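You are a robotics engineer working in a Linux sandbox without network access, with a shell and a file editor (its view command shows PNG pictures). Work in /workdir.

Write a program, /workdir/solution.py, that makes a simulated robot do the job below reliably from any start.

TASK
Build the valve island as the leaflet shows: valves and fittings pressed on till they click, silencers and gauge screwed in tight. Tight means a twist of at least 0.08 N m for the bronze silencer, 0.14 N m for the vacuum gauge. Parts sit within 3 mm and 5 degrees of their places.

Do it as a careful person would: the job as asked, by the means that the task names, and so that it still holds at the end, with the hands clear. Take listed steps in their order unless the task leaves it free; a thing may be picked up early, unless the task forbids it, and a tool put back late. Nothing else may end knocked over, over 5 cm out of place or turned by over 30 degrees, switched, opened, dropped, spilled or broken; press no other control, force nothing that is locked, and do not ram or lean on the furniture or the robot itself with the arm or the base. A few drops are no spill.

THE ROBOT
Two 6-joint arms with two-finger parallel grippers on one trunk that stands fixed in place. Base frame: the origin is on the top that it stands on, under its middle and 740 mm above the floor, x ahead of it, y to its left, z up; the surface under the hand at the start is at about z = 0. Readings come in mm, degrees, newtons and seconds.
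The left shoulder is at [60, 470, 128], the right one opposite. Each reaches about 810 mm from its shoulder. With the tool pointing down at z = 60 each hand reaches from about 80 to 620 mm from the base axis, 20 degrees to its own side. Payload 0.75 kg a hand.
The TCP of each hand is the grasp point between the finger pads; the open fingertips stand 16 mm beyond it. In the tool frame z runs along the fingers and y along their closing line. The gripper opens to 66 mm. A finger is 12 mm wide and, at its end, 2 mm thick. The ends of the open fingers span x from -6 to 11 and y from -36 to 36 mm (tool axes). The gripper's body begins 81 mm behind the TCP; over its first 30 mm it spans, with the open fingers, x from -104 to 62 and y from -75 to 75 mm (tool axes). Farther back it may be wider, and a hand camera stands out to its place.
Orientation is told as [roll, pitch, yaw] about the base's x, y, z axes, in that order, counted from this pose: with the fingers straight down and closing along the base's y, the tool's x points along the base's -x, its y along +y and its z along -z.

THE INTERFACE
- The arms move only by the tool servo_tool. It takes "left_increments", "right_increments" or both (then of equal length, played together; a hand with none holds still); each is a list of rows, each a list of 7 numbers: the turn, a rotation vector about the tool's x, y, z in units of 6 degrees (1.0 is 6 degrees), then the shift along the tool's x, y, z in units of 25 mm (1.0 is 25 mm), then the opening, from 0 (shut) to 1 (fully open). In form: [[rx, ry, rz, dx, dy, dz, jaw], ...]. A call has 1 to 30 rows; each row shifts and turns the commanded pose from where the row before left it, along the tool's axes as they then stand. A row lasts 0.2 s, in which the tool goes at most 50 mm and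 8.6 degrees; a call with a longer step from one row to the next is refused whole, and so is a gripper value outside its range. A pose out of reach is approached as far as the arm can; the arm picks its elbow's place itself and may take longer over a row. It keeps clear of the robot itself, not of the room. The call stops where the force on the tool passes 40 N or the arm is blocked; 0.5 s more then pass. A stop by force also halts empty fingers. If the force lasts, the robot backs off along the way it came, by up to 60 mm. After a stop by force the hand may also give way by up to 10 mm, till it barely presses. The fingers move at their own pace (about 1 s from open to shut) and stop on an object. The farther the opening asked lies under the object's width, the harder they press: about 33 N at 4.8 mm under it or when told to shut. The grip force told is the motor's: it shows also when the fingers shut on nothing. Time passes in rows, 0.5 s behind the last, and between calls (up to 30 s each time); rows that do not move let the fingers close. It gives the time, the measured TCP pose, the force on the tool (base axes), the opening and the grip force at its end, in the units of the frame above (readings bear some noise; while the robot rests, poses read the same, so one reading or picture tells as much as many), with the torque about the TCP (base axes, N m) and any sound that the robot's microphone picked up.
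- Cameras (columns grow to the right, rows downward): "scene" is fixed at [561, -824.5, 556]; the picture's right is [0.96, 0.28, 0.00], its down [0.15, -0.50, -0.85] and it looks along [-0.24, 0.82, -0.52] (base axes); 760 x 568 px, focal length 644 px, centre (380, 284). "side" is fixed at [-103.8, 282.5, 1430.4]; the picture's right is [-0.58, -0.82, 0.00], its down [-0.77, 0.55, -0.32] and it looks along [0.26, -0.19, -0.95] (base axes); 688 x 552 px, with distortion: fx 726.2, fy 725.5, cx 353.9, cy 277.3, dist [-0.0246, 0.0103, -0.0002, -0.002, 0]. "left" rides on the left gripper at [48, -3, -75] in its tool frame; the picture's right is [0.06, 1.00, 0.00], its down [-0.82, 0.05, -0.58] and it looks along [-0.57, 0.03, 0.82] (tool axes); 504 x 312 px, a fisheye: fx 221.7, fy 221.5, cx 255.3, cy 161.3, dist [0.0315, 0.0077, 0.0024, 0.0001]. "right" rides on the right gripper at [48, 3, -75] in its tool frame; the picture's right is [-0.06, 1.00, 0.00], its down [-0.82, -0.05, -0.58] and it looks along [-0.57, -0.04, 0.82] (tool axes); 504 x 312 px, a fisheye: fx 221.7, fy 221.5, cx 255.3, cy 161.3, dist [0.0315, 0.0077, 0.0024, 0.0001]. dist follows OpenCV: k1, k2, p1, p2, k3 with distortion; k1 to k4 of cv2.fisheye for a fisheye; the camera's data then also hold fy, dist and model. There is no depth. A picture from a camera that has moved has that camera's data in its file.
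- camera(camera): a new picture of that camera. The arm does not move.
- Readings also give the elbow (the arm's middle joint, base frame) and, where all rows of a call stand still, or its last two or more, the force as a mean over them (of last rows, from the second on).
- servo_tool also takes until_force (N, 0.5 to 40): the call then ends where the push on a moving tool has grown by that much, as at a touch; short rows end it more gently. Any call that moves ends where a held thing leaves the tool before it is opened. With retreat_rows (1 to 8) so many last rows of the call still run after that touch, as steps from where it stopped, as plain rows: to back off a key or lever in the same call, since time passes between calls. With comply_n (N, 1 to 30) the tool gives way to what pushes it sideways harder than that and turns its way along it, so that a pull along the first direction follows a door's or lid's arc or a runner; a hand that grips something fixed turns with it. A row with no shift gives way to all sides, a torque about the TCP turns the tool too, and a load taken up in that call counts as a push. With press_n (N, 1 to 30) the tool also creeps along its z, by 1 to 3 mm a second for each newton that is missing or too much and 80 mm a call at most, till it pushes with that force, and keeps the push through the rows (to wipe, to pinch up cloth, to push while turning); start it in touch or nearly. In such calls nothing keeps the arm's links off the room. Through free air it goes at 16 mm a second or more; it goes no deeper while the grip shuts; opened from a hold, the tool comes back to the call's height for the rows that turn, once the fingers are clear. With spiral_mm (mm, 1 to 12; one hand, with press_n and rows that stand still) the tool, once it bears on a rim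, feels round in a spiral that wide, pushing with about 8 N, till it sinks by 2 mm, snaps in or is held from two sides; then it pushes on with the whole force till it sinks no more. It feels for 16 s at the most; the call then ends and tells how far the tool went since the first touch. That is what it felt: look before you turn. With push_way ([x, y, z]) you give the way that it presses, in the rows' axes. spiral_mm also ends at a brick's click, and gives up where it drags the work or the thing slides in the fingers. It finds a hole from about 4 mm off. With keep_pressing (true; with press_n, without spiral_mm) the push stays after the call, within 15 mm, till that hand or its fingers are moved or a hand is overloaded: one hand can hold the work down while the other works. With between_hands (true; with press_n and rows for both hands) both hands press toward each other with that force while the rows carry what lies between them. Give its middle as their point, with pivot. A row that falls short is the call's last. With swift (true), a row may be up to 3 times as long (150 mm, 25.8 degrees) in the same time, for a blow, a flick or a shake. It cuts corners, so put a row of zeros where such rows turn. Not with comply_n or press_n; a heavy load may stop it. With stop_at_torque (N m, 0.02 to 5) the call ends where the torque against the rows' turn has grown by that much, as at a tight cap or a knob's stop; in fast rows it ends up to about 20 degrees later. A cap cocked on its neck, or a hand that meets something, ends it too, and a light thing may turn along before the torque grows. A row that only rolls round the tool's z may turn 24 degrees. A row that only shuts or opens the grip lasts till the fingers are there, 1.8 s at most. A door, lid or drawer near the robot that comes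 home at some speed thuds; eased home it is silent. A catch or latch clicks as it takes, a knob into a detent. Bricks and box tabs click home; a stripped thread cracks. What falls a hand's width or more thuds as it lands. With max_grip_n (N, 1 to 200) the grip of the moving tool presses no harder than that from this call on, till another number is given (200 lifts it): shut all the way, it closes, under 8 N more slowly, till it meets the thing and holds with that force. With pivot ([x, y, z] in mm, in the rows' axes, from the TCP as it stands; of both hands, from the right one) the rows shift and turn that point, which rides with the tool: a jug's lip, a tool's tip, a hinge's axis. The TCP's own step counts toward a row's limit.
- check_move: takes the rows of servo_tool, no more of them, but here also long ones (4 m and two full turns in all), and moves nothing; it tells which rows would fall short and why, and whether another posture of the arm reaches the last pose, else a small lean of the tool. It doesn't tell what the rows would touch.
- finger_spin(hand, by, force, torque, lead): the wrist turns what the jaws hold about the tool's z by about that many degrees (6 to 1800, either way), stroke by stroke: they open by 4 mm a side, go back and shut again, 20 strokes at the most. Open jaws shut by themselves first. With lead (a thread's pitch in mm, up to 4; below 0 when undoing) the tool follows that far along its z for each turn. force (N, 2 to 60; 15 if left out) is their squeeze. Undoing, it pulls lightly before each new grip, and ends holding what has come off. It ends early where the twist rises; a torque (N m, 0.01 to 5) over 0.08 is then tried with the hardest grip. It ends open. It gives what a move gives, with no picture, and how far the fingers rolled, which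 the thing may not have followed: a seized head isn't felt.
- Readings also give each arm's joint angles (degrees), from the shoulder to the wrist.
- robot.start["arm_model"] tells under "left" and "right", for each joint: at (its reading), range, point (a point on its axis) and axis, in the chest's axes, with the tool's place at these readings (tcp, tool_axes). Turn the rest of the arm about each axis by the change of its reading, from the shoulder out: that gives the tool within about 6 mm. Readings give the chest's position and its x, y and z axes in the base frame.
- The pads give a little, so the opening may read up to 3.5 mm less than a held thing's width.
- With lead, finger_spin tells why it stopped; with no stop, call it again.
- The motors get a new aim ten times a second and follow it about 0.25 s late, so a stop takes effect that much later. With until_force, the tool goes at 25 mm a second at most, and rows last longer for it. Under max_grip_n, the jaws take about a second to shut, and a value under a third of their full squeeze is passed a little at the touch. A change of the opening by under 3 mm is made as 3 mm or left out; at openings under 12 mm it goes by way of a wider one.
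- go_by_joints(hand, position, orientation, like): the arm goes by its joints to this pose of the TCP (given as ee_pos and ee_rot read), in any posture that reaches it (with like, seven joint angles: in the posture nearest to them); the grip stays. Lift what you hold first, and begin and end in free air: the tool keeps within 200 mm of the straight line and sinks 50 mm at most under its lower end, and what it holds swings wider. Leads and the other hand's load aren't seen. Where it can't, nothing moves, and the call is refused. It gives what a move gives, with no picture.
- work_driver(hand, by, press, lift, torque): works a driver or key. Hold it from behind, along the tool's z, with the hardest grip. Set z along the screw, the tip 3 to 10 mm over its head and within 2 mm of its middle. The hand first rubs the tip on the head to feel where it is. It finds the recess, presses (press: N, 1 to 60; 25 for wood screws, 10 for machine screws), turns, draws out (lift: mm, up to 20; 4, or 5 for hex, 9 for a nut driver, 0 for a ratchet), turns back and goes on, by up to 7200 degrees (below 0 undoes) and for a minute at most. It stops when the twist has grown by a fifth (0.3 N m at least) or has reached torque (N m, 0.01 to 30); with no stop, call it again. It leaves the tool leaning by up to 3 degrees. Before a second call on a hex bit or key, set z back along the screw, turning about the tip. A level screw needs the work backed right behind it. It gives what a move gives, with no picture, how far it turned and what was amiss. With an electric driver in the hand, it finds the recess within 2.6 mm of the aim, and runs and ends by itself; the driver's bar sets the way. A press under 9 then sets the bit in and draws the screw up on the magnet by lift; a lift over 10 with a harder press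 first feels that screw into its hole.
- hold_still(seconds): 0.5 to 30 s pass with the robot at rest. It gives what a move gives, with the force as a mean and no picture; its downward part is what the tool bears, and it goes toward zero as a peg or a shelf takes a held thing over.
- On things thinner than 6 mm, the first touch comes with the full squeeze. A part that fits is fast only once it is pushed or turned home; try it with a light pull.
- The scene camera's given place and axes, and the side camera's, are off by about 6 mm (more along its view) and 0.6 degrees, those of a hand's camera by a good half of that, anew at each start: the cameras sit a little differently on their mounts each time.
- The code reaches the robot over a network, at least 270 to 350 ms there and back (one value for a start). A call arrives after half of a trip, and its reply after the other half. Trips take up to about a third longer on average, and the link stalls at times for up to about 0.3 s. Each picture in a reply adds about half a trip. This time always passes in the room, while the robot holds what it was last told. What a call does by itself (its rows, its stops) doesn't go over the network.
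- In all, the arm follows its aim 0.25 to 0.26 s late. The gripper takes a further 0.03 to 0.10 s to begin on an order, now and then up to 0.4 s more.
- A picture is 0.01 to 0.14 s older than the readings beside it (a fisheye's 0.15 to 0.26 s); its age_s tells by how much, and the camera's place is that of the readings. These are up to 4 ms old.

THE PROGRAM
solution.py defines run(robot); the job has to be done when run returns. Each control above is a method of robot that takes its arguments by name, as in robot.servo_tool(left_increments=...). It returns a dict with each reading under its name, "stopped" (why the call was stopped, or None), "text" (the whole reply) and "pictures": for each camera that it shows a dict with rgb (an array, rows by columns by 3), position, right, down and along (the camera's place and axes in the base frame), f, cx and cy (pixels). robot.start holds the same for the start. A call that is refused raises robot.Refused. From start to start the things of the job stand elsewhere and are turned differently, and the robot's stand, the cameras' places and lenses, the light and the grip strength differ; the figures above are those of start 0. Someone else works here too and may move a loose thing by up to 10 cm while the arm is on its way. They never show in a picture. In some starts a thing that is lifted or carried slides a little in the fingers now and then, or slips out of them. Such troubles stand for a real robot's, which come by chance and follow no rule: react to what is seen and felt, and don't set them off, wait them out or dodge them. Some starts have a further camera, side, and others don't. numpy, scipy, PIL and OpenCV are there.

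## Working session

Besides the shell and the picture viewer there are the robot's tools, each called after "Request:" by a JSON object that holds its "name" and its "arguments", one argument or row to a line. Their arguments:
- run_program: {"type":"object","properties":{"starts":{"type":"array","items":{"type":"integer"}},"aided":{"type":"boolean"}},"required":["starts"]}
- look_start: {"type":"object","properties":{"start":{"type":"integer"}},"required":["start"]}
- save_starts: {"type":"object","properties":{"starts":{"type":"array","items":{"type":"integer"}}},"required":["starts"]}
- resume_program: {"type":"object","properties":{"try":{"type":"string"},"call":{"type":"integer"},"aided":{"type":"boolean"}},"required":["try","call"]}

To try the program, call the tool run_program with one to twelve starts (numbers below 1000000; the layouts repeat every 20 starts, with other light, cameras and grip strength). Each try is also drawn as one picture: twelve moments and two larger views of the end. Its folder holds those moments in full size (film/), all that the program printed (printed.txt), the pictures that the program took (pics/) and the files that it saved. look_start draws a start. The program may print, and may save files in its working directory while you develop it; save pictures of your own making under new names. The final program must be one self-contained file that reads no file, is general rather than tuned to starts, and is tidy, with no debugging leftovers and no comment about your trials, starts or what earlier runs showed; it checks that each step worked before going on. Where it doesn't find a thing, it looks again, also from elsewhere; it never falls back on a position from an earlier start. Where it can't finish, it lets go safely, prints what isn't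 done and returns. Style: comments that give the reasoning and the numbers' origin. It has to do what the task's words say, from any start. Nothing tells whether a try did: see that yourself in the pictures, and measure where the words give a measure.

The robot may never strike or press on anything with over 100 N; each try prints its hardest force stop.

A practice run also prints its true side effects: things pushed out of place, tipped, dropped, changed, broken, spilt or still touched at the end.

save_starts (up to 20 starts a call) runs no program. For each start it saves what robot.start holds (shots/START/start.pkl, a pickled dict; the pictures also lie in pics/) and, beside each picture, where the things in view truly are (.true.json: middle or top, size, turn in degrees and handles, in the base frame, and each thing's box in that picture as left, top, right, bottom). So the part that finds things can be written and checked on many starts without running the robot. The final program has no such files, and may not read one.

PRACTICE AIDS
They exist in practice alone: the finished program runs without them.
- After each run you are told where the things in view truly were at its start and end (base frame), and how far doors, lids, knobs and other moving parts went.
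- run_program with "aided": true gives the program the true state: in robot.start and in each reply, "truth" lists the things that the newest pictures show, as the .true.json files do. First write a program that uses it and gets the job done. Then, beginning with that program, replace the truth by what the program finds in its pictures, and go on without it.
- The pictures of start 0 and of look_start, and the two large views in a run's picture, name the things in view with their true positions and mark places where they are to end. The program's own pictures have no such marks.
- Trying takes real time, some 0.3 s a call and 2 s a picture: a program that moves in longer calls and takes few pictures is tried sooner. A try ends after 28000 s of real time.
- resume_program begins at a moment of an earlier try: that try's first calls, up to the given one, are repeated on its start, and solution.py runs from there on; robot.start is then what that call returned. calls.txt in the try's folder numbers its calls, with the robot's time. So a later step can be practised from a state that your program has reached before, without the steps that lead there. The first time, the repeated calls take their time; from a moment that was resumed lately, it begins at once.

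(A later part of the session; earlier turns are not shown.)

```bash
cd /workdir && cat src/g_kind.py src/h_plan.py src/j_job.py
```

```text
# ---------------------------------------------------------------- the kinds of parts

# Turns that lay the fingers' closing line along a part's x, y or z.
CLOSING = {"x": rot_z(90), "y": np.eye(4), "z": rot_x(90)}


def grip(point, closing, lean, depth):
    """The tool's pose in a part's frame when the fingertips reach depth beyond a point.

    The fingers close along one of the part's axes, and lean about that line by lean degrees from pointing down its z.
    """
    return shift(*point) @ CLOSING[closing] @ rot_y(lean) @ FINGERS_DOWN @ shift(*-FINGERTIP) @ shift(z=depth)


class Kind:
    """What is known of a kind of part.

    holds are rows of: point, closing, width, leans, depths (see grip) and a cost. seats are its places on the block, and
    travel is how far the pegs or the port guide it there. rests are the poses in which it may be put on the bench,
    and perches further ones in which it may be found.
    It is spotted by its telltale colours, which cover some blur mm round a point at the height heart on its z.
    """

    def __init__(self, name, shape, holds, seats, travel, rests, telltale, blur, heart,
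                 is_round=False, twins=(np.eye(4),), spins=(0,), perches=(), squeeze=200, drop=0.0, crown=None, twist=0.0, clutch=0):
        self.name, self.shape, self.travel, self.rests, self.is_round = name, shape, travel, rests, is_round
        self.telltale, self.blur, self.heart = telltale, blur, shift(z=heart)
        self.squeeze, self.drop, self.crown, self.twist, self.clutch = squeeze, drop, crown, twist, clutch
        self.lies = [*rests, *perches]
        self.seats = [shift(*seat) for seat in seats]
        self.twins, self.spins = np.array(twins), spins       # turns that leave it as it was; those that a hexagon needs
        self.corners = np.vstack([solid.corners for solid in shape.solids])
        self.middle = (self.corners.min(0) + self.corners.max(0)) / 2
        self.skin = np.vstack([skin(solid.corners, 4) for solid in shape.solids if not solid.flat])
        points, normals, colours, areas = shape.patches(100)
        self.patches = np.float32(points), np.float32(normals), np.array([LAYERS.index(c) for c in colours]), np.float32(areas)
        rows = [(grip(point, closing, lean, depth) @ shift(*FINGERTIP) @ rot_z(half_turn) @ shift(*-FINGERTIP), width,
                 cost + 0.25 * (max(depths) - depth) + 2 * (0 < depth < 2))
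                for point, closing, width, leans, depths, cost in holds for lean in leans for depth in depths
                for half_turn in ((0,) if is_round and closing != "z" else (0, 180))]
        self.grips, self.widths, self.costs = (np.array(column) for column in zip(*rows))

    def tidy(self, pose):
        """The same placing of the part, told so that a seal's z points up and a round part's y lies level."""
        if self.is_round:
            return pose @ rot_z(np.degrees(np.arctan2(pose[2, 1], pose[2, 0])))
        return max((pose @ twin for twin in self.twins), key=lambda twin: round(twin[2, 2], 3))

    def apart(self, pose, other):
        """How far (mm) the part's ends lie apart in two poses."""
        ends = self.corners * [0, 0, 1] if self.is_round else self.corners
        return min(np.linalg.norm(apply(pose @ twin, ends) - apply(other, ends), axis=1).max() for twin in self.twins)


LEANS = np.arange(-140, 141, 10)
SEAL_MIDDLE = shift(z=1.85)
# A seal is so thin that its grips count from the lower corner of the 10.3 mm wide fingertips.
SEALS = Kind("valve seal", SEAL,
             [((0, 0, low + 5.15 * abs(np.sin(np.radians(lean)))), closing, width, [lean], [0], 0.2 * (low + 1.5))
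              for low in (0.9, -1.5) for closing, width in (("x", 24), ("y", 56)) for lean in range(-50, 51, 10)],
             [(x, 18, BLOCK_TOP) for x in STATIONS[::-1]], 15, [np.eye(4)], ["seal"], 12, 2, squeeze=12, drop=3.0, crown=(0, 0, 3.7),
             twins=[SEAL_MIDDLE @ rot_z(a) @ rot_y(b) @ inverse(SEAL_MIDDLE) for a in (0, 180) for b in (0, 180)])
# Grips along z serve only to get a part out of a tight place. None of a valve's comes near its blue button.
VALVES = Kind("solenoid valve", VALVE,
              [((0, 0, 20), "y", 56, LEANS, (3, 7), 0), ((0, 6, 22), "x", 22, LEANS, (3, 7), 0),
               ((0, 0, 9), "y", 56, LEANS[np.abs(LEANS) > 50], (3, 7), 2), ((0, 15.2, 40), "y", 25, LEANS, (3, 7), 2),
               ((0, 15.2, 26.7), "z", 53.5, LEANS[np.abs(LEANS) > 50], (3, 7), 1)],
              [(x, 18, BLOCK_TOP + 4) for x in STATIONS], 11,
              [np.eye(4), shift(z=11) @ rot_y(90), shift(z=11) @ rot_y(-90)], ["white", "black"], 14, 21, crown=(0, 9, 53.5))
FITTINGS = Kind("push-in fitting", FITTING,
                [((0, 0, 10), "y", 16, LEANS, (2, 4), 0), ((0, 0, 5.7), "z", 30, [0], (1.5, 3.5), 1)],
                [(x, FITTING_ROW, BLOCK_TOP) for x in STATIONS[::-1]], 10, [shift(z=8) @ rot_y(90)], ["blue"], 4, 19, True,
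                crown=(0, 0, 20.8))
SILENCERS = Kind("bronze silencer", SILENCER,
                 [((0, 0, 24), "y", 19, LEANS, (1.5, 3, 5), 0), ((0, 0, 31), "y", 19, LEANS, (3, 5), 1),
                  ((0, 0, 15), "y", 19, LEANS, (1.5, 3, 5), 1), ((0, 0, 14.7), "z", 45, [0], (1.5, 4), 1)],
                 [(x, y, BLOCK_TOP) for x, y in SILENCER_PORTS], 8, [shift(z=10) @ rot_y(90)],
                 ["bronze", "brass"], 8, 18, True, spins=(0, 20, 40), crown=(0, 0, 37.2), twist=0.08, clutch=14)
GAUGES = Kind("vacuum gauge", GAUGE, [((0, 0, 24), "y", 42, LEANS, (3, 6), 0), ((0, 0, 13.1), "z", 42, [0], (1.5, 4), 2)],
              [(*GAUGE_PORT, BLOCK_TOP)], 8, [shift(z=21) @ rot_y(90)],
              ["white", "black", "bronze", "tote"], 12, 26, True, spins=(0, 30),
              perches=[shift(z=8), shift(z=34) @ rot_y(180)], crown=(0, 0, 34), twist=0.14, clutch=10)
KINDS = (SEALS, VALVES, FITTINGS, SILENCERS, GAUGES)        # in the leaflet's order


# ---------------------------------------------------------------- choosing grips

AZIMUTHS = np.array([rot_z(angle) for angle in range(0, 360, 15)])
REGRIP = 5.0        # what a further move costs, on the scale of rate()


def way_out(tools):
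    """The steepest way up on which the open fingers slide past what lies between them."""
    closing = tools[..., :3, 1]
    return unit(UP - closing * closing[..., 2:])


def hover_height(room, tools, gap, load=None, least=25):
    """How far above each pose the hand is free to swing."""
    return np.maximum(least, -room.spare(tools, gap, Room.HOVER, load))


def rate(arm, tools, widths, room, least=25):
    """What it costs to grip or let go at each tool pose (inf where it can't be done), and its grade of clearance."""
    lean = np.degrees(np.arccos(np.clip(-tools[..., 2, 2], -1, 1)))
    tilt = np.degrees(np.arcsin(np.clip(np.abs(tools[..., 2, 1]), 0, 1)))       # of the closing line
    q = arm.joints_for(tools)
    usable = (lean < 62) & (tilt < 40) & room.allows(arm, q)
    grades = np.zeros(usable.shape, int)
    for width in np.unique(widths):
        these = usable & (widths == width)
        grades[these] = room.grade(tools[these], width)
        these &= grades > 0
        hover = raised(tools[these], hover_height(room, tools[these], opening(width, 4), least=least) + 5)
        grades[these] *= room.allows(arm, arm.joints_for(hover))
    # Beside tight room, what costs is a tool that leans far, a stretched or folded arm, and joints near their limits.
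    cost = (np.array([np.inf, 11, 6, 2, 0])[grades] + (lean / 45) ** 4 + (lean / 45) ** 2 + (tilt / 12) ** 2
            + np.maximum(50 - q[..., 2], 0) / 8 + np.maximum(q[..., 2] - 135, 0) / 6 + np.maximum(q[..., 4] - 112, 0) / 8
            + np.maximum(30 - q[..., 4], 0) / 8 + (q[..., 3] / 80) ** 2 + (q[..., 5] / 160) ** 4)
    for failed in arm.failures:
        cost += 4 * ((np.linalg.norm(tools[..., :3, 3] - failed[:3, 3], axis=-1) < 12)
                     & ((tools[..., :3, :3] * failed[:3, :3]).sum((-1, -2)) > 2.85))        # within 22 degrees
    return np.where(grades > 0, cost, np.inf), grades


def rate_grips(arm, kind, pose, room, least=25):
    """The cost, tool pose and grade of each of a kind's grips with the part at pose.

    A round part can be gripped from any side, and the best side is taken.
    """
    tools = pose @ (AZIMUTHS if kind.is_round else AZIMUTHS[:1])[:, None] @ kind.grips
    cost, grades = rate(arm, tools, kind.widths, room, least)
    side, index = cost.argmin(0), np.arange(len(kind.grips))
    return cost[side, index] + kind.costs, tools[side, index], grades[side, index]


def resting_poses(kind, spots):
    return [kind.tidy(shift(*spot) @ rot_z(yaw) @ rest) for spot in spots for rest in kind.rests for yaw in range(0, 360, 30)]


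class Move:
    """One pick and place.

    held is the part's pose in the tool's frame and goal its pose at the end, on the seat or on the bench. cost is that
    of the whole chain of moves that this one begins.
    """

    def __init__(self, part, arm, width, gap, held, goal, to_seat, cost):
        self.part, self.arm, self.width, self.gap = part, arm, width, gap
        self.held, self.goal, self.to_seat, self.cost = held, goal, to_seat, cost

    @property
    def load(self):
        return apply(self.held, self.part.kind.skin)

    def aim(self, goals, room):
        """Takes the best of some goals for the part as it is held now. Tells whether any of them can be reached."""
        kind = self.part.kind
        helds = self.held @ (AZIMUTHS if kind.is_round else kind.twins)
        cost, grades = rate(self.arm, raised(np.array(goals)[:, None] @ np.linalg.inv(helds), kind.drop), self.width, room,
                            kind.travel + 18 if self.to_seat else 25)
        best = np.unravel_index(cost.argmin(), cost.shape)
        if np.isfinite(cost[best]):
            self.goal, self.held, self.gap = goals[best[0]], helds[best[1]], opening(self.width, grades[best])
        return np.isfinite(cost[best])


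def plan_move(arms, part, seat, room, spots):
    """The first move of the cheapest chain that takes a part to a seat, by way of rests on the bench's free spots.

    With no seat, the part only goes to one of the spots.
    """
    def node(pose, lift, least=25):
        rated = [rate_grips(arm, kind, raised(pose, lift), room, least) for arm in arms]
        return lift, *(np.concatenate(column) for column in zip(*rated))

    kind = part.kind
    nodes = [node(kind.tidy(part.pose), room.sunk(apply(part.pose, kind.skin)))]
    if not np.isfinite(nodes[0][1]).any():
        return None
    if seat is not None:
        nodes += [node(seat @ twin, kind.drop, kind.travel + 18) for twin in kind.twins if twin[2, 2] > 0]
    seats = len(nodes)
    if min([(nodes[0][1] + entry[1]).min() for entry in nodes[1:]], default=np.inf) > REGRIP + 2:
        nodes += [node(pose, kind.drop / 2) for pose in resting_poses(kind, spots)]
    costs = np.array([entry[1] for entry in nodes])
    hops = np.array([(cost + costs).min(1) for cost in costs]) + REGRIP
    np.fill_diagonal(hops, np.inf)
    hops[:, 0] = np.inf
    to_go = np.full(len(nodes), np.inf)
    to_go[1:None if seat is None else seats] = 0
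    for _ in range(3):
        to_go = np.minimum(to_go, (hops + to_go).min(1))
    if not np.isfinite(to_go[0]):
        return None
    following = (hops[0] + to_go).argmin()
    index = (costs[0] + costs[following]).argmin()
    (sunk, _, picks, grades), (lift, _, puts, _) = nodes[0], nodes[following]
    held, width = inverse(picks[index]) @ raised(part.pose, sunk), kind.widths[index % len(kind.grips)]
    return Move(part, arms[index // len(kind.grips)], width, opening(width, grades[index]), held,
                raised(puts[index], -lift) @ held, following < seats, to_go[0])


# ---------------------------------------------------------------- handling the parts

class Hands(Lookout):
    """Takes parts up and puts them down. move is the move whose part is in a hand, if any."""

    def __init__(self, robot):
        super().__init__(robot)
        self.move = None

    def spots(self, part):
        """Free places on the bench: one that both arms reach well."""
        return self.room(without=part).free_spots([(240, 0)])

    def holds(self, move):
        """Whether the fingers stand at the part's width. Their pads give by up to 3.5 mm."""
        return -4.5 < move.arm.gap - move.width < 2.5

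    def look_in_hand(self, move):
        """Measures how the part sits in the hand. It can slide and swivel there, but hardly move across the fingers."""
        if not self.holds(move):
            raise Trouble("a %s has slipped out of the fingers" % move.part.kind.name)
        view, about = move.arm.look(), inverse(move.held) @ shift(*FINGERTIP)
        pose, merit = track(move.part.kind, view.tool @ move.held, [view], (1.5, 0.4, 1.5, 1.5, 5, 1.5), about)
        print("    in hand", round(merit, 2), to_vector(inverse(view.tool @ move.held @ about) @ pose @ about), move.arm.gap)  #DBG
        if merit < 0.35:
            raise Trouble("a %s is not made out in the hand" % move.part.kind.name)
        move.held = inverse(view.tool) @ pose
        return view

    def withdraw(self, arm, load=None, room=None):
        """Takes a hand straight up till it is free."""
        tool = arm.tool
        arm.glide(raised(tool, hover_height(room or self.room(), tool, arm.gap, load)[0], way_out(tool)), rest=1)

    def pick(self, move):
        part, arm, kind, room = move.part, move.arm, move.part.kind, self.room()
        tool = part.pose @ inverse(move.held)
        way = way_out(tool)
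        self.take_turn(arm, room)
        room.travel(arm, arm.joints_for(raised(tool, hover_height(room, tool, move.gap)[0] + 5, way)), move.gap)

        # Someone may have moved the part meanwhile.
        view, about, blockers = arm.look(), shift(*kind.middle), self.blockers(part.middle, part)
        pose, merit = refine(kind, part.pose, [view], (1, 1, 1, 2, 2, 2), about, blockers)
        print("    hover", round(merit, 2), round(kind.apart(pose, part.pose), 1))  #DBG
        if merit < 0.4 or kind.apart(pose, part.pose) > 4:
            raise Trouble("a %s is not where it was" % kind.name)
        part.pose = fit_edges(part.views + 2 * [view], kind.shape, pose, (1, 1, 1, 2, 2, 2), (3, 2), about, blockers)[0]
        tool, part.views = part.pose @ inverse(move.held), []

        arm.failures.append(tool)       # till the part is seen in the hand
        arm.funnel(raised(tool, max(4, -room.spare(tool, move.gap, (6, 1, 6, 3))[0]), way), -way)
        for _ in range(3):
            arm.nudge(apply(tool, FINGERTIP) - apply(arm.tool, FINGERTIP) + 0.3 * way)
            short = (apply(arm.tool, FINGERTIP) - apply(tool, FINGERTIP)) @ way
            print("    down", apply(arm.tool, FINGERTIP) - apply(tool, FINGERTIP), arm.force)  #DBG
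            if short < 1.2 or arm.force[2] > 7:
                break
        if short > 3.5:
            raise Trouble("the fingers met something beside a %s" % kind.name)
        arm.set_gap(0, rows=3, max_grip_n=kind.squeeze)
        print("    shut", arm.gap, move.width, apply(arm.tool, FINGERTIP) - apply(tool, FINGERTIP))  #DBG
        if not self.holds(move):
            arm.set_gap(max(move.gap, arm.gap + 4), rows=2)
            raise Trouble("the fingers missed a %s" % kind.name)
        self.move = move
        self.withdraw(arm, move.load, self.room(without=part))
        self.look_in_hand(move)
        arm.failures.pop()

    def carry(self, move, least):
        """Carries the held part to hover at least so high over its goal, and looks at it there."""
        room, tool = self.room(without=move.part), move.goal @ inverse(move.held)
        height = hover_height(room, tool, move.width, move.load, least)[0]
        room.travel(move.arm, move.arm.joints_for(raised(tool, height)), load=move.load)
        return self.look_in_hand(move)

    def let_go(self, move):
        move.part.pose = move.arm.tool @ move.held
        move.arm.set_gap(move.gap, rows=2)
        self.move = None
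        self.withdraw(move.arm)

    def set_down(self, move, goals=()):
        """Lays the held part on the bench: at one of the goals, or else in any way that the grip allows."""
        arm, part, room = move.arm, move.part, self.room(without=move.part)
        move.to_seat, spots = False, self.spots(part)
        if not (len(goals) and move.aim(goals, room)) and not move.aim(resting_poses(part.kind, spots), room):
            move.goal = shift(*spots[0] - apply(arm.tool, FINGERTIP) + [0, 0, 20]) @ arm.tool @ move.held
        self.carry(move, 20)
        tool = aligned(part.kind, arm.tool, move.held, move.goal)
        tool = raised(tool, max(-apply(tool, move.load)[:, 2].min(), 1.5 - apply(tool, np.vstack(both_fingers(FINGER[0], move.gap)))[:, 2].min()))
        arm.glide(raised(tool, 7))
        arm.nudge(raised(tool, -0.5)[:3, 3] - arm.tool[:3, 3], rest=1)
        print("    set", apply(arm.tool, move.load)[:, 2].min(), arm.force)  #DBG
        self.let_go(move)

    def insert(self, move):
        """Leads the held part onto its pegs or into its port.

        If it stays on the rim, it is lifted and measured again; later tries feel round the measured place.
        """
        arm, kind = move.arm, move.part.kind
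        seat, entry = inverse(self.block) @ move.goal, kind.travel + 1.5
        for offset in [np.eye(4)] * 2 + [rot_z(angle) @ shift(1.5) @ rot_z(-angle) for angle in (0, 180, 60, 240, 120, 300)]:
            view = self.carry(move, kind.travel + 18)
            goal = self.local_block([view], move.goal[:3, 3], [(kind.shape, view.tool @ move.held)]) @ seat @ offset
            tool = aligned(kind, arm.tool, move.held, goal)
            if not self.room(without=move.part).clear(raised(tool, kind.drop), move.width, Room.GRADES[0])[0]:
                raise Trouble("a %s has turned too far in the fingers" % kind.name)
            tip = apply(move.held, [0, 0, -kind.travel * kind.is_round])        # the part's end that goes first
            for _ in range(3):
                if np.linalg.norm(arm.funnel(raised(tool, entry), -UP, tip)[:2]) < 0.7:
                    break
            # A part that meets the rim stays there while the soft arm's command goes on, which makes about 10 N.
            stop = kind.drop or kind.travel - 7
            arm.heard.clear()
            for most in (4, 4, 4, 3):
                off = apply(arm.tool, tip) - apply(tool, tip)
                if off[2] > stop + 1:
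                    arm.nudge(np.r_[-0.7 * off[:2], -min(off[2] - stop, most)])
                print("    insert", apply(arm.tool, tip) - apply(tool, tip), arm.force, arm.heard)  #DBG
            if (apply(arm.tool, tip) - apply(tool, tip))[2] < 0.6 * kind.travel + 0.4 * stop:
                return
            arm.relax()
            arm.glide(raised(arm.tool, 18))
        raise Trouble("a %s does not go in" % kind.name)


def aligned(kind, tool, held, goal):
    """The tool pose nearest to tool that brings a part, held at this pose in the tool's frame, to goal."""
    if kind.is_round:
        pose = tool @ held
        turn = Rotation.align_vectors([goal[:3, 2]], [pose[:3, 2]])[0].as_matrix()
        goal = make_pose(turn @ pose[:3, :3], goal[:3, 3])
    return goal @ inverse(held)
```

```bash
cd /workdir && cat src/k_main.py dev/dbg.py build.sh
```

```text
# ---------------------------------------------------------------- the job

class Job(Hands):
    def build(self):
        self.survey()
        self.focus = self.block[:3, 3]      # where the work is going on
        self.note_state()  #DBG
        self.assemble()

    def assemble(self):
        """Fills the seats in the leaflet's order. Each round does the next thing that the seat's state calls for."""
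        for kind in KINDS:
            for number in range(len(kind.seats)):
                troubles = 0
                while not self.is_done(kind, number):
                    try:
                        part = self.on_seat(kind, number)
                        if self.move:
                            raise Trouble("a %s is still in the hand" % self.move.part.kind.name)
                        if part is None:
                            self.bring(kind, number)
                        elif not part.fast:
                            self.screw(part) if kind.twist else self.press_from_above(part)
                        else:
                            self.check(part)
                    except Trouble as trouble:
                        print("Trouble: %s." % trouble)
                        troubles += 1
                        if troubles > 10:
                            raise
                        self.recover()
                    self.note_state()  #DBG

    def on_seat(self, kind, number):
        return next((part for part in self.parts if part.kind is kind and part.seat == number), None)

    def is_done(self, kind, number):
        part = self.on_seat(kind, number)
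        return part is not None and part.fast and part.checked

    def choose(self, kind, number):
        """The next move toward filling a seat, with the part that is easiest to bring there."""
        def plan(part):
            return plan_move(self.arms, part, self.block @ kind.seats[number], self.room(without=part), self.spots(part))

        if any(map(self.missing, KINDS[:KINDS.index(kind) + 1])):
            self.review(self.block[:3, 3], 1000)
        loose = [part for part in self.parts if part.kind is kind and part.seat is None]
        moves = {part: plan(part) for part in loose}
        while moves:
            part = min(loose, key=lambda part: moves[part].cost if moves[part] else 1000 + len(part.views))
            if part.views:
                break
            self.focus = part.middle
            self.examine(part)
            moves[part] = plan(part)
            if moves[part]:
                break
        if not moves or not moves[part]:
            raise Trouble("no %s can be gripped" % kind.name)
        return moves[part]

    def bring(self, kind, number):
        """Makes one move: a part goes to the seat, or to a place on the bench from where it can be gripped better."""
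        move = self.choose(kind, number)
        part, arm = move.part, move.arm
        a, b = part.pose @ inverse(move.held), move.goal @ inverse(move.held)  #DBG
        print("MOVE", kind.name, number, arm.side, "seat" if move.to_seat else "bench", "cost %.1f" % move.cost, move.width, move.gap, "leans", np.degrees(np.arccos(np.clip([-a[2, 2], -b[2, 2]], -1, 1))).round(), "t", arm.reply["clock"])  #DBG
        self.focus = part.middle
        self.pick(move)
        self.focus = move.goal[:3, 3]
        if not move.to_seat or not move.aim([self.block @ kind.seats[number]], self.room(without=part)):
            self.set_down(move, [] if move.to_seat else [move.goal])
            return
        self.insert(move)
        if kind is SEALS:
            part.fast = True
        elif not kind.twist:
            # The part slides in the fingers at about 28 N; it clicks at about 20.
            part.fast = self.push(arm, 27)
        arm.relax()
        self.let_go(move)
        part.seat, part.checked = number, False
        part.pose = self.block @ kind.seats[number] @ shift(z=0 if part.fast else 3)

    def push(self, arm, most):
        """Pushes straight down, by 3 N more each time, till there is a click or the push is most newtons."""
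        for force in range(3, most + 1, 3):
            if "snap" in arm.heard or not arm.nudge(0 * UP, 3, rest=1):
                break
        print("    push", force, arm.force, arm.heard)  #DBG
        return "snap" in arm.heard

    def inspect(self, part):
        """Measures a part on the block, and returns its pose in its seat's frame."""
        kind, self.focus = part.kind, part.middle
        views = self.look_at(part.middle, 2)
        seat = self.local_block(views, part.middle) @ kind.seats[part.seat]
        part.pose = seat @ inverse(self.block @ kind.seats[part.seat]) @ part.pose
        pose, merit = self.measure(part, views)
        pose = min((pose @ twin for twin in kind.twins), key=lambda pose: np.linalg.norm(to_vector(inverse(seat) @ pose)[3:]))
        off = inverse(seat) @ pose
        print("    inspect", kind.name, round(merit, 2), to_vector(off))  #DBG
        part.pose = self.block @ kind.seats[part.seat] @ off
        if merit < 0.45 or off[2, 3] > kind.travel - 1 or kind.apart(off, shift(z=off[2, 3])) > 8:
            part.seat, part.fast = None, False
            raise Trouble("a %s is not on its seat" % kind.name)
        return off

    def check(self, part):
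        """A part has to sit within 3 mm and 5 degrees. Its pegs or its port see to that once it is right down."""
        if self.inspect(part)[2, 3] > 2:
            part.fast = False
            raise Trouble("a %s is not right down" % part.kind.name)
        part.checked = True

    def press_from_above(self, part):
        """Presses a part home with the shut fingertips."""
        kind, room = part.kind, self.room(without=part)
        height = self.inspect(part)[2, 3]
        tip = shift(*apply(part.pose, kind.crown))
        tools = tip @ AZIMUTHS @ FINGERS_DOWN @ shift(*-FINGERTIP)
        costs = np.array([rate(arm, tools, 0, room)[0] for arm in self.arms])
        if not np.isfinite(costs.min()):
            raise Trouble("a %s can't be reached from above" % kind.name)
        arm, tool = self.arms[costs.min(1).argmin()], tools[costs.min(0).argmin()]
        room = self.room()
        self.take_turn(arm, room)
        arm.set_gap(arm.gap, max_grip_n=200)
        room.travel(arm, arm.joints_for(raised(tool, hover_height(room, tool, 0)[0])), 0)
        arm.funnel(raised(tool, 3), -UP)
        arm.heard.clear()
        arm.nudge(-UP * (5 + height))
        if kind is not SEALS:
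            self.push(arm, 39)
        arm.relax()
        self.withdraw(arm)
        # Push fits go home under 30 N at the most. So one that has not clicked now is fast if it is right down.
        part.fast = True

    def screw(self, part):
        """Screws a part in, stroke by stroke, with the tool straight down on its axis."""
        kind, room = part.kind, self.room(without=part)
        self.inspect(part)
        width, rolls = kind.widths[0], np.arange(-160, 161, 10)
        # The fingertips reach 12 mm below the part's top.
        place = shift(*(self.block @ kind.seats[part.seat])[:2, 3], apply(part.pose, kind.crown)[2] - 12)
        options = []
        for arm in self.arms:
            tool = place @ rot_z(heading(place[:3, 3] - shoulder_of(arm.side))) @ FINGERS_DOWN @ shift(z=-FINGERTIP[2])
            tools = np.array([tool @ rot_z(roll) for roll in rolls])
            free = room.allows(arm, arm.joints_for(tools)) & room.clear(tools, width + 8, Room.GRADES[2])
            options += [(rolls[last] - rolls[first], -distance(place[:3, 3], shoulder_of(arm.side)), arm, tools[first])
                        for first in range(len(rolls)) for last in range(first, len(rolls)) if free[first:last + 1].all()]
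        span, _, arm, tool = max(options, key=lambda option: option[:2], default=[0] * 4)
        if span < 60:
            raise Trouble("there is no room to turn a %s" % kind.name)
        room = self.room()
        self.take_turn(arm, room)
        room.travel(arm, arm.joints_for(raised(tool, hover_height(room, tool, width + 8)[0] + 10)), width + 10)
        axis = self.local_block([arm.look()], place[:3, 3]) @ kind.seats[part.seat]
        tool[:2, 3] = axis[:2, 3]
        arm.funnel(raised(tool, 15), -UP, np.zeros(3))
        arm.nudge(tool[:3, 3] - arm.tool[:3, 3])
        print("SCREW", kind.name, arm.side, span, arm.tool[:3, 3] - tool[:3, 3], "t", arm.reply["clock"])  #DBG
        for stroke in range(int(1080 / span) + 4):
            # A light grip is a clutch: it slips before the thread can come to harm.
            arm.set_gap(0, rows=3, max_grip_n=kind.clutch)
            if abs(arm.gap - width + 1) > 3.5:
                break
            gap = arm.gap  #DBG
            twist = arm.roll(span)
            print("    stroke", gap, arm.gap, twist, arm.tool[:3, 3] - tool[:3, 3], arm.force, arm.heard, end="")  #DBG
            arm.relax()
            arm.set_gap(width + 8)
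            friction = -arm.roll(-span)
            print(" back", friction, arm.tool[:3, 3] - tool[:3, 3])  #DBG
            tool = raised(tool, -span / 360 * (twist - friction < 0.08))
            arm.nudge(0.7 * (tool[:3, 3] - arm.tool[:3, 3]))
            if twist - friction > 0.08 or (stroke + 1) * span > 1080:
                arm.set_gap(0, rows=3, max_grip_n=200)
                rolled = 0
                while rolled < 30 and not part.fast:
                    step = 3 if rolled == 0 or twist - friction < 0.4 * kind.twist else 1
                    twist, rolled = arm.roll(step), rolled + step
                    print("      tighten", rolled, twist, arm.heard)  #DBG
                    part.fast = twist - friction > 2 * kind.twist
                arm.relax()
                arm.set_gap(width + 8)
                if part.fast:
                    break
                arm.roll(-rolled)
        arm.set_gap(width + 8)
        self.withdraw(arm)
        if not part.fast:
            raise Trouble("a %s does not get tight" % kind.name)

    def recover(self):
        """Gets the hands free and empty, and looks at the place where the trouble was."""
        move = self.move
        try:
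            for arm in self.arms:
                arm.relax()
            if move and not self.holds(move):
                self.move, self.focus = None, apply(move.arm.tool, FINGERTIP)
                self.parts.remove(move.part)
            elif move:
                self.withdraw(move.arm, move.load, self.room(without=move.part))
                self.set_down(move)
            self.review(self.focus, 150)
        except Trouble as trouble:
            print("Trouble: %s." % trouble)

    def finish(self):
        """Takes both hands clear, and prints what is not done."""
        for arm in self.arms:
            try:
                self.park(arm, self.room())
            except Trouble as trouble:
                print("Trouble: %s." % trouble)
        undone = ["%s %d" % (kind.name, number + 1) for kind in KINDS for number in range(len(kind.seats))
                  if not self.is_done(kind, number)]
        print("Not done: %s." % ", ".join(undone) if undone else "The valve island is built.")


def run(robot):
    job = Job(robot)
    try:
        job.build()
    except Trouble as trouble:
        print("Giving up: %s." % trouble)
    job.finish()


# ---- development only
import pickle, time, base64, zlib
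np.set_printoptions(suppress=True, linewidth=170, precision=2)
LOG = []; ARMS = []; CALLS = [0]; RESUME = None; CAP = [3000]; STATES = None; ONLY = None
def note(kind, **k): LOG.append(dict(kind=kind, call=CALLS[0], **k))
def save(): pickle.dump(LOG, open('log.pkl', 'wb'))
def where():
    import sys
    f = sys._getframe(2); names = []
    while f and len(names) < 4: names.append(f.f_code.co_name); f = f.f_back
    return names
def look(self):
    o = self.robot.camera(camera=self.side); pic = o['pictures'][self.side]; CALLS[0] += 1
    m = getattr(JOB[0], 'move', None) if JOB else None
    note('cam', h=self.side, pic={k: v for k, v in pic.items() if k != 'rgb'}, q=self.q.copy(), gap=self.gap, offset=self.offset.copy(), mount=self.mount.copy(), told=self.told_mount,
         truth=o.get('truth'), tag=where(), clock=self.reply['clock'], grey=getattr(self, 'grey', None), held=m and (m.part.kind.name, m.held.copy(), m.goal.copy()),
         parts=[(p.kind.name, p.pose.copy(), p.seat) for p in JOB[0].parts], block=JOB[0].block, furniture=dict(JOB[0].furniture))
    return View(pic, self)
Arm.look = look
_call = Arm.call
def call(self, control, **arguments):
    if self.reply['clock'] > CAP[0]: raise SystemError('time cap')
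    r = _call(self, control, **arguments); CALLS[0] += 1
    if r.get('heard'): print('      heard', r['heard'], 'in', where()[1:4], r['clock'])
    note('call', h=self.side, control=control, args=arguments, reply={k: v for k, v in r.items() if k not in ('pictures', 'truth')}, command=self.command.copy(), q=self.q.copy(), offset=self.offset.copy(), tag=where())
    return r
Arm.call = call
ARM_KEYS = ('offset', 'mount', 'finger_mount', 'told_mount', 'grey', 'command', 'way', 'jaw', 'failures')
def note_state(self):
    import copy
    if self.move is None:
        note('state', state=copy.deepcopy(dict(job={k: getattr(self, k) for k in ('furniture', 'block', 'leaflet', 'walls', 'unseen')}, arms=[{k: getattr(a, k) for k in ARM_KEYS} for a in self.arms],
             parts=[(p.kind.name, p.pose, p.seat, p.fast, p.checked) for p in self.parts])))
        print('  [call %d pic %d]' % (CALLS[0], sum(e['kind'] == 'cam' for e in LOG)))
Job.note_state = note_state
def restore(job, state):
    job.__dict__.update(state['job']); K = {k.name: k for k in KINDS}
    for a, s in zip(job.arms, state['arms']): a.__dict__.update(s)
    for name, pose, seat, fast, checked in state['parts']:
        p = Part(K[name], pose); p.seat, p.fast, p.checked = seat, fast, checked; job.parts.append(p)
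JOB = []
_init = Job.__init__
def init(self, robot):
    JOB[:] = [self]
    pics = robot.start.setdefault('pictures', {})
    for h in ('left', 'right'):
        if h not in pics: pics[h] = robot.camera(camera=h)['pictures'][h]; note('skip'); CALLS[0] += 1
    _init(self, robot); ARMS[:] = self.arms
    note('start', start={k: v for k, v in robot.start.items() if k != 'pictures'}, pics={h: {k: v for k, v in p.items() if k != 'rgb'} for h, p in pics.items()})
Job.__init__ = init
_build = Job.build
def build(self):
    if STATES:
        key = np.r_[self.robot.start['left_ee_pos'], self.robot.start['right_ee_pos']]
        states = pickle.loads(zlib.decompress(base64.b64decode(STATES)))
        n = min(states, key=lambda n: np.abs(states[n]['key'] - key).max()); print('cached', n, np.abs(states[n]['key'] - key).max())
        restore(self, states[n]); self.focus = self.block[:3, 3]
        for a in self.arms: a.resync()
        if ONLY: self.is_done = lambda kind, number, old=self.is_done: (KINDS.index(kind), number) not in ONLY or old(kind, number)
        return self.assemble()
    if RESUME is None: return _build(self)
    restore(self, pickle.loads(zlib.decompress(base64.b64decode(RESUME)))); self.focus = self.block[:3, 3]; self.assemble()
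Job.build = build
run2 = run
def run(robot):
    try: run2(robot)
    except Exception:
        import traceback; print(traceback.format_exc()[-900:])
    finally: save(); print('cpu', time.process_time(), 'clock', max(a.reply['clock'] for a in ARMS)); print(' ' * 3000)
#!/bin/bash
# usage: build.sh [dev files...]   (without dev files the lines marked #DBG are left out)
cd /workdir; cat src/*.py > dev/lib.py
if [ $# -gt 0 ]; then cat src/*.py "$@" > solution.py; else cat src/*.py | grep -v '#DBG' > solution.py; fi
python3 -c "import ast;ast.parse(open('solution.py').read())"
```

```bash
cd /workdir && cat src/i_look.py
```

```text
# ---------------------------------------------------------------- looking round

class Part:
    def __init__(self, kind, pose):
        self.kind, self.pose = kind, pose
        self.views = []         # close pictures of it as it lies now
        self.seat = None        # the number of the seat that it is on
        self.fast = False       # whether it has clicked or is screwed tight
        self.checked = False    # whether it has been seen in its place since

    @property
    def middle(self):
        return apply(self.pose, self.kind.middle)

    def overlaps(self, kind, pose):
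        """Whether another part at pose would take up some of this one's space, more than by merely touching it."""
        return self.kind.shape.inside(apply(inverse(self.pose) @ pose, kind.skin), 1.5).any(0).mean() > 0.3


def bodies_of(solids, pose):
    return [apply(pose, solid.corners) for solid in solids if not solid.flat]


def grid(xs, ys, step, z=0.0):
    return np.stack(np.meshgrid(np.arange(xs[0], xs[1] + 1, step), np.arange(ys[0], ys[1] + 1, step), z, indexing="ij"),
                    -1).reshape(-1, 3)


def level(pose):
    """The nearest pose that stands flat on the bench."""
    return shift(*pose[:2, 3]) @ rot_z(heading(pose[:3, 0]))


def distance(points, point):
    """As seen from above."""
    return np.linalg.norm((np.asarray(points) - point)[..., :2], axis=-1)


# The post between the arms, and their feet.
ROBOT = [slabs((0, -200, 100, -70, 70), (900, -200, 100, -70, 70))] + [
    rod(radius, 0, top, "black", 60, y, 12).corners for y in (-470, 470) for radius, top in ((112, 25), (82, 170))]


def walls(ahead, left):
    """The bench stands in a corner. No wall can be nearer than the left arm's foot."""
    left = max(left, 580)
    return [slabs((0, ahead, 840, -1000, 1000), (900, ahead, 840, -1000, 1000)),
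            slabs((0, -200, 840, left, 1000), (900, -200, 840, left, 1000))]


class Lookout:
    """Keeps track of what stands where, and takes the cameras round to find out."""

    def __init__(self, robot):
        self.robot = robot
        self.arms = [Arm(robot, "left"), Arm(robot, "right")]
        self.parts, self.furniture, self.sightings = [], {}, {}
        self.block, self.leaflet, self.walls = None, [], []
        self.unseen = 130.0     # how high things may stand where they have not been seen: a height, or a map of heights

    def room(self, without=None, parts=None):
        bodies = ROBOT + self.walls + self.leaflet + ([] if self.block is None else bodies_of(BLOCK.solids, self.block))
        for name, pose in self.furniture.items():
            bodies += bodies_of(FURNITURE[name][0].solids + FURNITURE[name][1], pose)
        for part in self.parts if parts is None else parts:
            bodies += [] if part is without else bodies_of(part.kind.shape.solids, part.pose)
        return Room(self.unseen, bodies)

    def blockers(self, point, without=None):
        """The shapes, with their poses, that may hide something near a point."""
        return ([(part.kind.shape, part.pose) for part in self.parts if part is not without and distance(part.middle, point) < 130]
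                + [(FURNITURE[name][0], pose) for name, pose in self.furniture.items() if distance(pose[:3, 3], point) < 260])

    def park(self, arm, room):
        """Takes an arm ahead of its own shoulder, where it is out of the other one's way."""
        q = arm.joints_for(shift(280, -SIGN[arm.side] * 440, 230) @ FINGERS_DOWN)
        if np.abs(arm.q - q).max() > 10:
            room.travel(arm, q, FULL_GAP)

    def take_turn(self, arm, room):
        self.park(self.arms[arm is self.arms[0]], room)

    def look_at(self, targets, count, distances=(105, 140), arm=None, taken=(), gaps=(FULL_GAP,)):
        """New pictures, so that with those taken each of the targets is seen from count sides."""
        room, targets = self.room(), np.reshape(targets, (-1, 3))
        # Of two arms that are about as near, the one that is at work already looks.
        for arm in [arm] if arm else sorted(self.arms, key=lambda arm: distance(targets.mean(0), shoulder_of(arm.side))
                                            + 0.3 * distance(targets.mean(0), arm.tool[:3, 3])):
            views = []
            for number, q in enumerate(room.viewpoints(arm, targets, count, distances, taken)):
                self.take_turn(arm, room)
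                room.travel(arm, q, gaps[number % len(gaps)])
                views.append(arm.look())
            if views:
                break
        return views

    # ---- the first look round

    def survey(self):
        """Calibrates the arms and finds all that is on the bench."""
        views = self.find_block()
        self.leaflet = [self.find_leaflet(views)]
        self.unseen = 130.0
        views += self.look_over_bench(views)
        for arm in self.arms:
            arm.grey = tray_grey([view for view in views if view.arm is arm])
        for name in FURNITURE:
            self.find_furniture(name, views, shift(360, self.block[1, 3] + FURNITURE[name][2]) @ rot_z(-90), (60, 60, 14))
        self.walls, self.unseen = self.find_walls(views), 0.0
        self.spot_parts(views, self.bench(4))
        self.sightings = {}

    def bench(self, step):
        """Places all over the bench, as far as the arms reach."""
        return grid((140, 700), self.block[1, 3] + np.array([-540, 540]), step)

    def look_over_bench(self, taken=()):
        views, places = [], self.bench(40) + [10, 0, 15]
        places = places[(places[:, 0] < 680) & (Room(0, ROBOT + self.leaflet).height(places) < 1)]
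        for arm in self.arms[::-1]:
            views += self.look_at(places[SIGN[arm.side] * (self.block[1, 3] - places[:, 1]) > 0], 3, (190, 250), arm, taken)
        return views

    def sight_block(self, views, spans):
        """Looks for the block in each picture that has not shown it yet, and calibrates the arms on all sightings."""
        guess = shift(390, 0) @ rot_z(-90) if self.block is None else self.block
        for view in views:
            view.update()
            # A camera that is not calibrated yet sees the bench as sloping, by up to 6 degrees.
            for slope in () if view in self.sightings else (np.eye(4), rot_x(4), rot_x(-4), rot_y(4), rot_y(-4)):
                pose, share, covariance = sweep([view], BLOCK, guess @ slope, spans, (15, 15, 15, 6, 6, 6))
                if share > 0.64:
                    self.sightings[view] = inverse(view.camera) @ pose, covariance
                    self.block = pose if self.block is None else self.block
                    break
        while self.sightings:
            self.block, misses = calibrate(self.arms, self.sightings, self.block)
            print("  calibrated", to_vector(self.block)[[0, 1, 5]], len(misses), misses.mean().round(2), misses.max().round(2))  #DBG
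            if misses.max() < 3:
                break
            del self.sightings[list(self.sightings)[misses.argmax()]]

    def find_block(self):
        """Finds the block and calibrates both arms on it, first from far and then from near. Returns the pictures."""
        anywhere = (150, 250, 30)
        self.sight_block([View(self.robot.start["pictures"][arm.side], arm) for arm in self.arms], anywhere)
        for arm in self.arms:
            arm.resync()
        for arm in self.arms:
            if self.block is None:
                self.sight_block(self.look_at(grid((330, 430), (-150, 150), 100), 2, (300, 350), arm), anywhere)
        if self.block is None:
            raise Trouble("the manifold block is not to be seen")
        # Beside the block lie only parts, 62 mm high at the most. Behind it, the leaflet leans somewhere. Till they are
        # seen, the walls are taken to be some 50 mm nearer than the bench's size lets expect.
        x, y = self.block[:2, 3]
        self.unseen = np.where((np.abs(Room.places() - [x, y, 0]) < [150, 330, 1]).all(-1), 65, self.unseen)
        self.leaflet = [slabs((0, x + 85, 840, y - 260, y + 260), (270, x + 240, 840, y - 260, y + 260))]
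        self.walls = walls(690, y + 610)
        ends = apply(self.block, [[-130, 0, BLOCK_TOP], [0, 0, BLOCK_TOP], [130, 0, BLOCK_TOP]])
        for arm in self.arms:
            views = []
            for targets, count, distances in ((ends, 2, (240, 300)), (ends[1], 9, (140, 220)), (ends, 8, (160, 260))):
                if sum(view.arm is arm for view in self.sightings) < 9:
                    # Where the fingers show at two openings tells where the camera sits.
                    views += self.look_at(targets, count, distances, arm, gaps=(FULL_GAP, 40))
                    arm.finger_mount = find_mount(views)
                    self.sight_block(views, (40, 40, 8) if count == 2 else (20, 20, 4))
            if sum(view.arm is arm for view in self.sightings) < 6:
                raise Trouble("the %s arm can't be calibrated" % arm.side)
        for view in self.sightings:
            view.update()
        return list(self.sightings)

    def find_leaflet(self, views):
        """The leaflet and its stand as one body. If it is not made out, the body takes in all where it may be."""
        guess = shift(*self.block[:3, 3] + [150, 0, 0]) @ LEAFLET_LEAN
        for attempt in range(2):
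            best = sorted(views, key=lambda view: -len(view.outline(LEAFLET, guess)[0]))[:8]
            pose, share, _ = sweep(best, LEAFLET, guess, (70, 80, 12), (8, 8, 8, 2, 2, 4))
            print("  leaflet", round(share, 2), pose[:3, 3])  #DBG
            if share > 0.65:
                board = apply(pose, slabs((2, -214, 214, -4, 305)))
                return np.vstack([board, board * [1, 1, 0], board[board[:, 2] > 100] * [1, 1, 0] + [60, 0, 0]])
            views = views + self.look_at(apply(guess, [[-200, 30, 30], [200, 30, 30]]), 2, (250, 330))
        return self.leaflet[0]

    def find_furniture(self, name, views, guess, spans):
        """Finds a tray or the tote within spans of a guess. If the pictures don't show it, more are taken."""
        shape = FURNITURE[name][0]
        for attempt in range(3):
            pose, share, _ = sweep(best_views(views, shape, guess), shape, guess, spans, (8, 8, 1, 0.3, 0.3, 3))
            print("  furniture", name, round(share, 2), to_vector(pose)[[0, 1, 2, 5]])  #DBG
            if share > 0.48 - 0.05 * attempt:
                self.furniture[name] = level(pose)
                return
            views, spans = views + self.look_at(apply(guess, grid((-80, 80), (-100, 100), 80)), 3, (220, 300)), (120, 120, 30)
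        raise Trouble("the %s is not to be seen" % name)

    def find_walls(self, views):
        """The walls, 20 mm inside of where the bench's wood is seen to reach."""
        y, extents = self.block[1, 3], []
        for axis, places in enumerate((grid((690, 900), (y - 500, y + 500), 10), grid((530, 690), (y + 610, y + 900), 10))):
            wood = np.sort(places[colour_votes(["wood"], 3, places, views, self.leaflet) > 0.5, axis])
            extents.append(max([places[0, axis], *wood[:-4] - 20]))
        return walls(*extents)

    # ---- the parts

    def missing(self, kind):
        return len(kind.seats) - sum(part.kind is kind for part in self.parts)

    def spot_parts(self, views, cells, on_block=False):
        """Seeks the missing parts over some cells of the bench, in pictures already taken."""
        bare = self.room(parts=[])
        # The block, the tote, the hoses and the like have the parts' colours, too.
        known = ROBOT[1:] + self.leaflet + ([] if on_block else bodies_of(BLOCK.solids[:2], self.block))
        known += [body for name in ("tote", "hose tray") for body in bodies_of(FURNITURE[name][0].solids + FURNITURE[name][1],
                                                                               self.furniture[name])]
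        for kind in filter(self.missing, KINDS):
            free = cells[self.room().height(cells) < (50 if on_block else 24)]
            points = np.vstack([free + np.outer(bare.floor(free) + height, UP) for height in (6, 12, 22)])
            votes = colour_votes(kind.telltale, kind.blur, points, views,
                                 known + [body for part in self.parts for body in bodies_of(part.kind.shape.solids, part.pose)])
            fits = []
            for _ in range(self.missing(kind) + 6):
                if sum(merit > 0.72 for merit, _ in fits) >= self.missing(kind) or votes.max(initial=0) < 0.1:
                    break
                seed = points[votes.argmax()]
                votes[distance(points, seed) < 2.2 * kind.blur + 4] = 0
                near = bare.showing(views, seed, 4)
                if len(near) > 1:
                    pose, merit = search(kind, seed, near, bare.floor(seed))
                    if not any(other.overlaps(kind, pose) and best > merit - 0.1 for best, other in fits):
                        fits.append((merit, Part(kind, pose)))
            for merit, found in sorted(fits, key=lambda fit: -fit[0]):
                if self.missing(kind) and merit > 0.55 and not any(part.overlaps(kind, found.pose) for part in self.parts):
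                    print("  spotted", kind.name, found.middle, round(merit, 2))  #DBG
                    self.parts.append(found)

    def measure(self, part, views):
        """A part's pose in pictures, if it is about where it was, and the merit of that fit."""
        kind, blockers = part.kind, self.blockers(part.middle, part)
        pose, merit = refine(kind, part.pose, views, (3, 3, 3, 6, 6, 12), shift(*kind.middle), blockers)
        if merit < 0.7:
            heart = (part.pose @ kind.heart)[:3, 3]
            other, other_merit = search(kind, heart, views, self.room(parts=[]).floor(heart), blockers)
            if other_merit > merit + 0.05 and not any(each.overlaps(kind, other) for each in self.parts if each is not part):
                return other, other_merit
        return pose, merit

    def examine(self, part):
        """Measures a loose part in close pictures, and with it what is near."""
        views = self.look_at(part.middle, 3)
        pose, merit = self.measure(part, views)
        print("    examine", part.kind.name, round(merit, 2), apply(pose, part.kind.middle), round(part.kind.apart(pose, part.pose), 1))  #DBG
        if merit < 0.55:
            raise Trouble("a %s is not where it was" % part.kind.name)
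        part.pose, part.views = pose, views
        # The calibration errs by a millimetre or two from place to place, but alike for things that lie together.
        for name, pose in self.furniture.items():
            about = shift(*apply(inverse(pose), part.middle)[:2])
            if (np.abs(about[:2, 3]) < FURNITURE[name][0].solids[0].outline.max(0) + 45).all():
                pose, share, _ = fit_edges(views, FURNITURE[name][0], pose, (2, 2, 1.5, 0.3, 0.3, 0.5), about=about,
                                           blockers=[(each.kind.shape, each.pose) for each in self.parts
                                                     if distance(each.middle, part.middle) < 130])
                print("      near", name, round(share, 2), to_vector(inverse(self.furniture[name] @ about) @ pose @ about)[:3])  #DBG
                if share > 0.5:
                    self.furniture[name] = level(pose)
        for other in self.parts:
            if other is not part and other.seat is None and distance(other.middle, part.middle) < 80:
                near = self.room(parts=[part]).showing(views, other.middle, 3)
                if len(near) > 1:
                    pose, merit = self.measure(other, near)
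                    print("      near", other.kind.name, round(merit, 2), round(other.kind.apart(pose, other.pose), 1))  #DBG
                    if merit > 0.65:
                        other.pose = pose

    def local_block(self, views, point, hidden_by=()):
        """The block's pose as pictures show it round a point on it."""
        about = inverse(self.block) @ shift(*point)
        block, share, _ = fit_edges(views, BLOCK, self.block, (1.2, 1.2, 0.5, 0.2, 0.2, 0.3), about=about, blockers=[
            *hidden_by, *((part.kind.shape, part.pose) for part in self.parts if part.seat is not None)])
        print("    block", round(share, 2), to_vector(inverse(self.block @ about) @ block @ about))  #DBG
        if share < 0.4:
            raise Trouble("the manifold block is not where it was")
        return block

    def review(self, centre, radius):
        """Looks anew at all that lies within radius of a place, since something there is not as it was."""
        self.unseen = np.where(distance(Room.places(), centre) < radius + 60, 100, 0)
        try:
            if radius > 400:
                views = self.look_over_bench()
            else:
                places = self.bench(50)
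                places = places[(distance(places, centre) < radius) & (Room(0, ROBOT + self.leaflet).height(places) < 1)]
                views = self.look_at(np.vstack([places, centre * [1, 1, 0]]) + [0, 0, 15], 3, (180, 240))
            for name, pose in self.furniture.items():
                shape = FURNITURE[name][0]
                if (distance(pose[:3, 3], centre) < radius + 60
                        and fit_edges(best_views(views, shape, pose), shape, pose, (2, 2, 1, 0.3, 0.3, 1))[1] < 0.45):
                    self.find_furniture(name, views, pose, (110, 110, 30))
            if distance(self.block[:3, 3], centre) < radius + 100:
                self.follow_block(views)
        finally:
            self.unseen = 0.0
        bare = self.room(parts=[])
        for part in [part for part in self.parts if part.seat is None and distance(part.middle, centre) < radius]:
            near = bare.showing(views, part.middle, 4)
            part.views = []
            if len(near) > 1:
                part.pose, merit = self.measure(part, near)
                if merit < 0.55:
                    print("    gone", part.kind.name, part.middle, round(merit, 2))  #DBG
                    self.parts.remove(part)
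        cells = self.bench(4)
        for on_block in (False, True):
            self.spot_parts(views, cells[distance(cells, centre) < radius + 40], on_block)

    def follow_block(self, views):
        """Finds the block again, in case it has been moved; what is on it has gone along."""
        def fit(pose, spans):
            return sweep(best_views(views, BLOCK, pose), BLOCK, pose, spans, (8, 8, 1, 0.3, 0.3, 3), riders)[:2]

        seated = [part for part in self.parts if part.seat is not None]
        riders = [(part.kind.shape, part.pose) for part in seated]
        pose, share = fit(self.block, (5, 5, 2))
        if share < 0.45:
            riders = []
            pose, share = max((pose, share), fit(self.block, (110, 110, 30)), key=lambda found: found[1])
        print("    follow block", round(share, 2), to_vector(inverse(self.block) @ pose))  #DBG
        if share > 0.35 and distance(apply(pose, BLOCK.points), apply(self.block, BLOCK.points)).max() > 2.5:
            for part in seated:
                part.pose = level(pose) @ inverse(self.block) @ part.pose
            self.block = level(pose)
```

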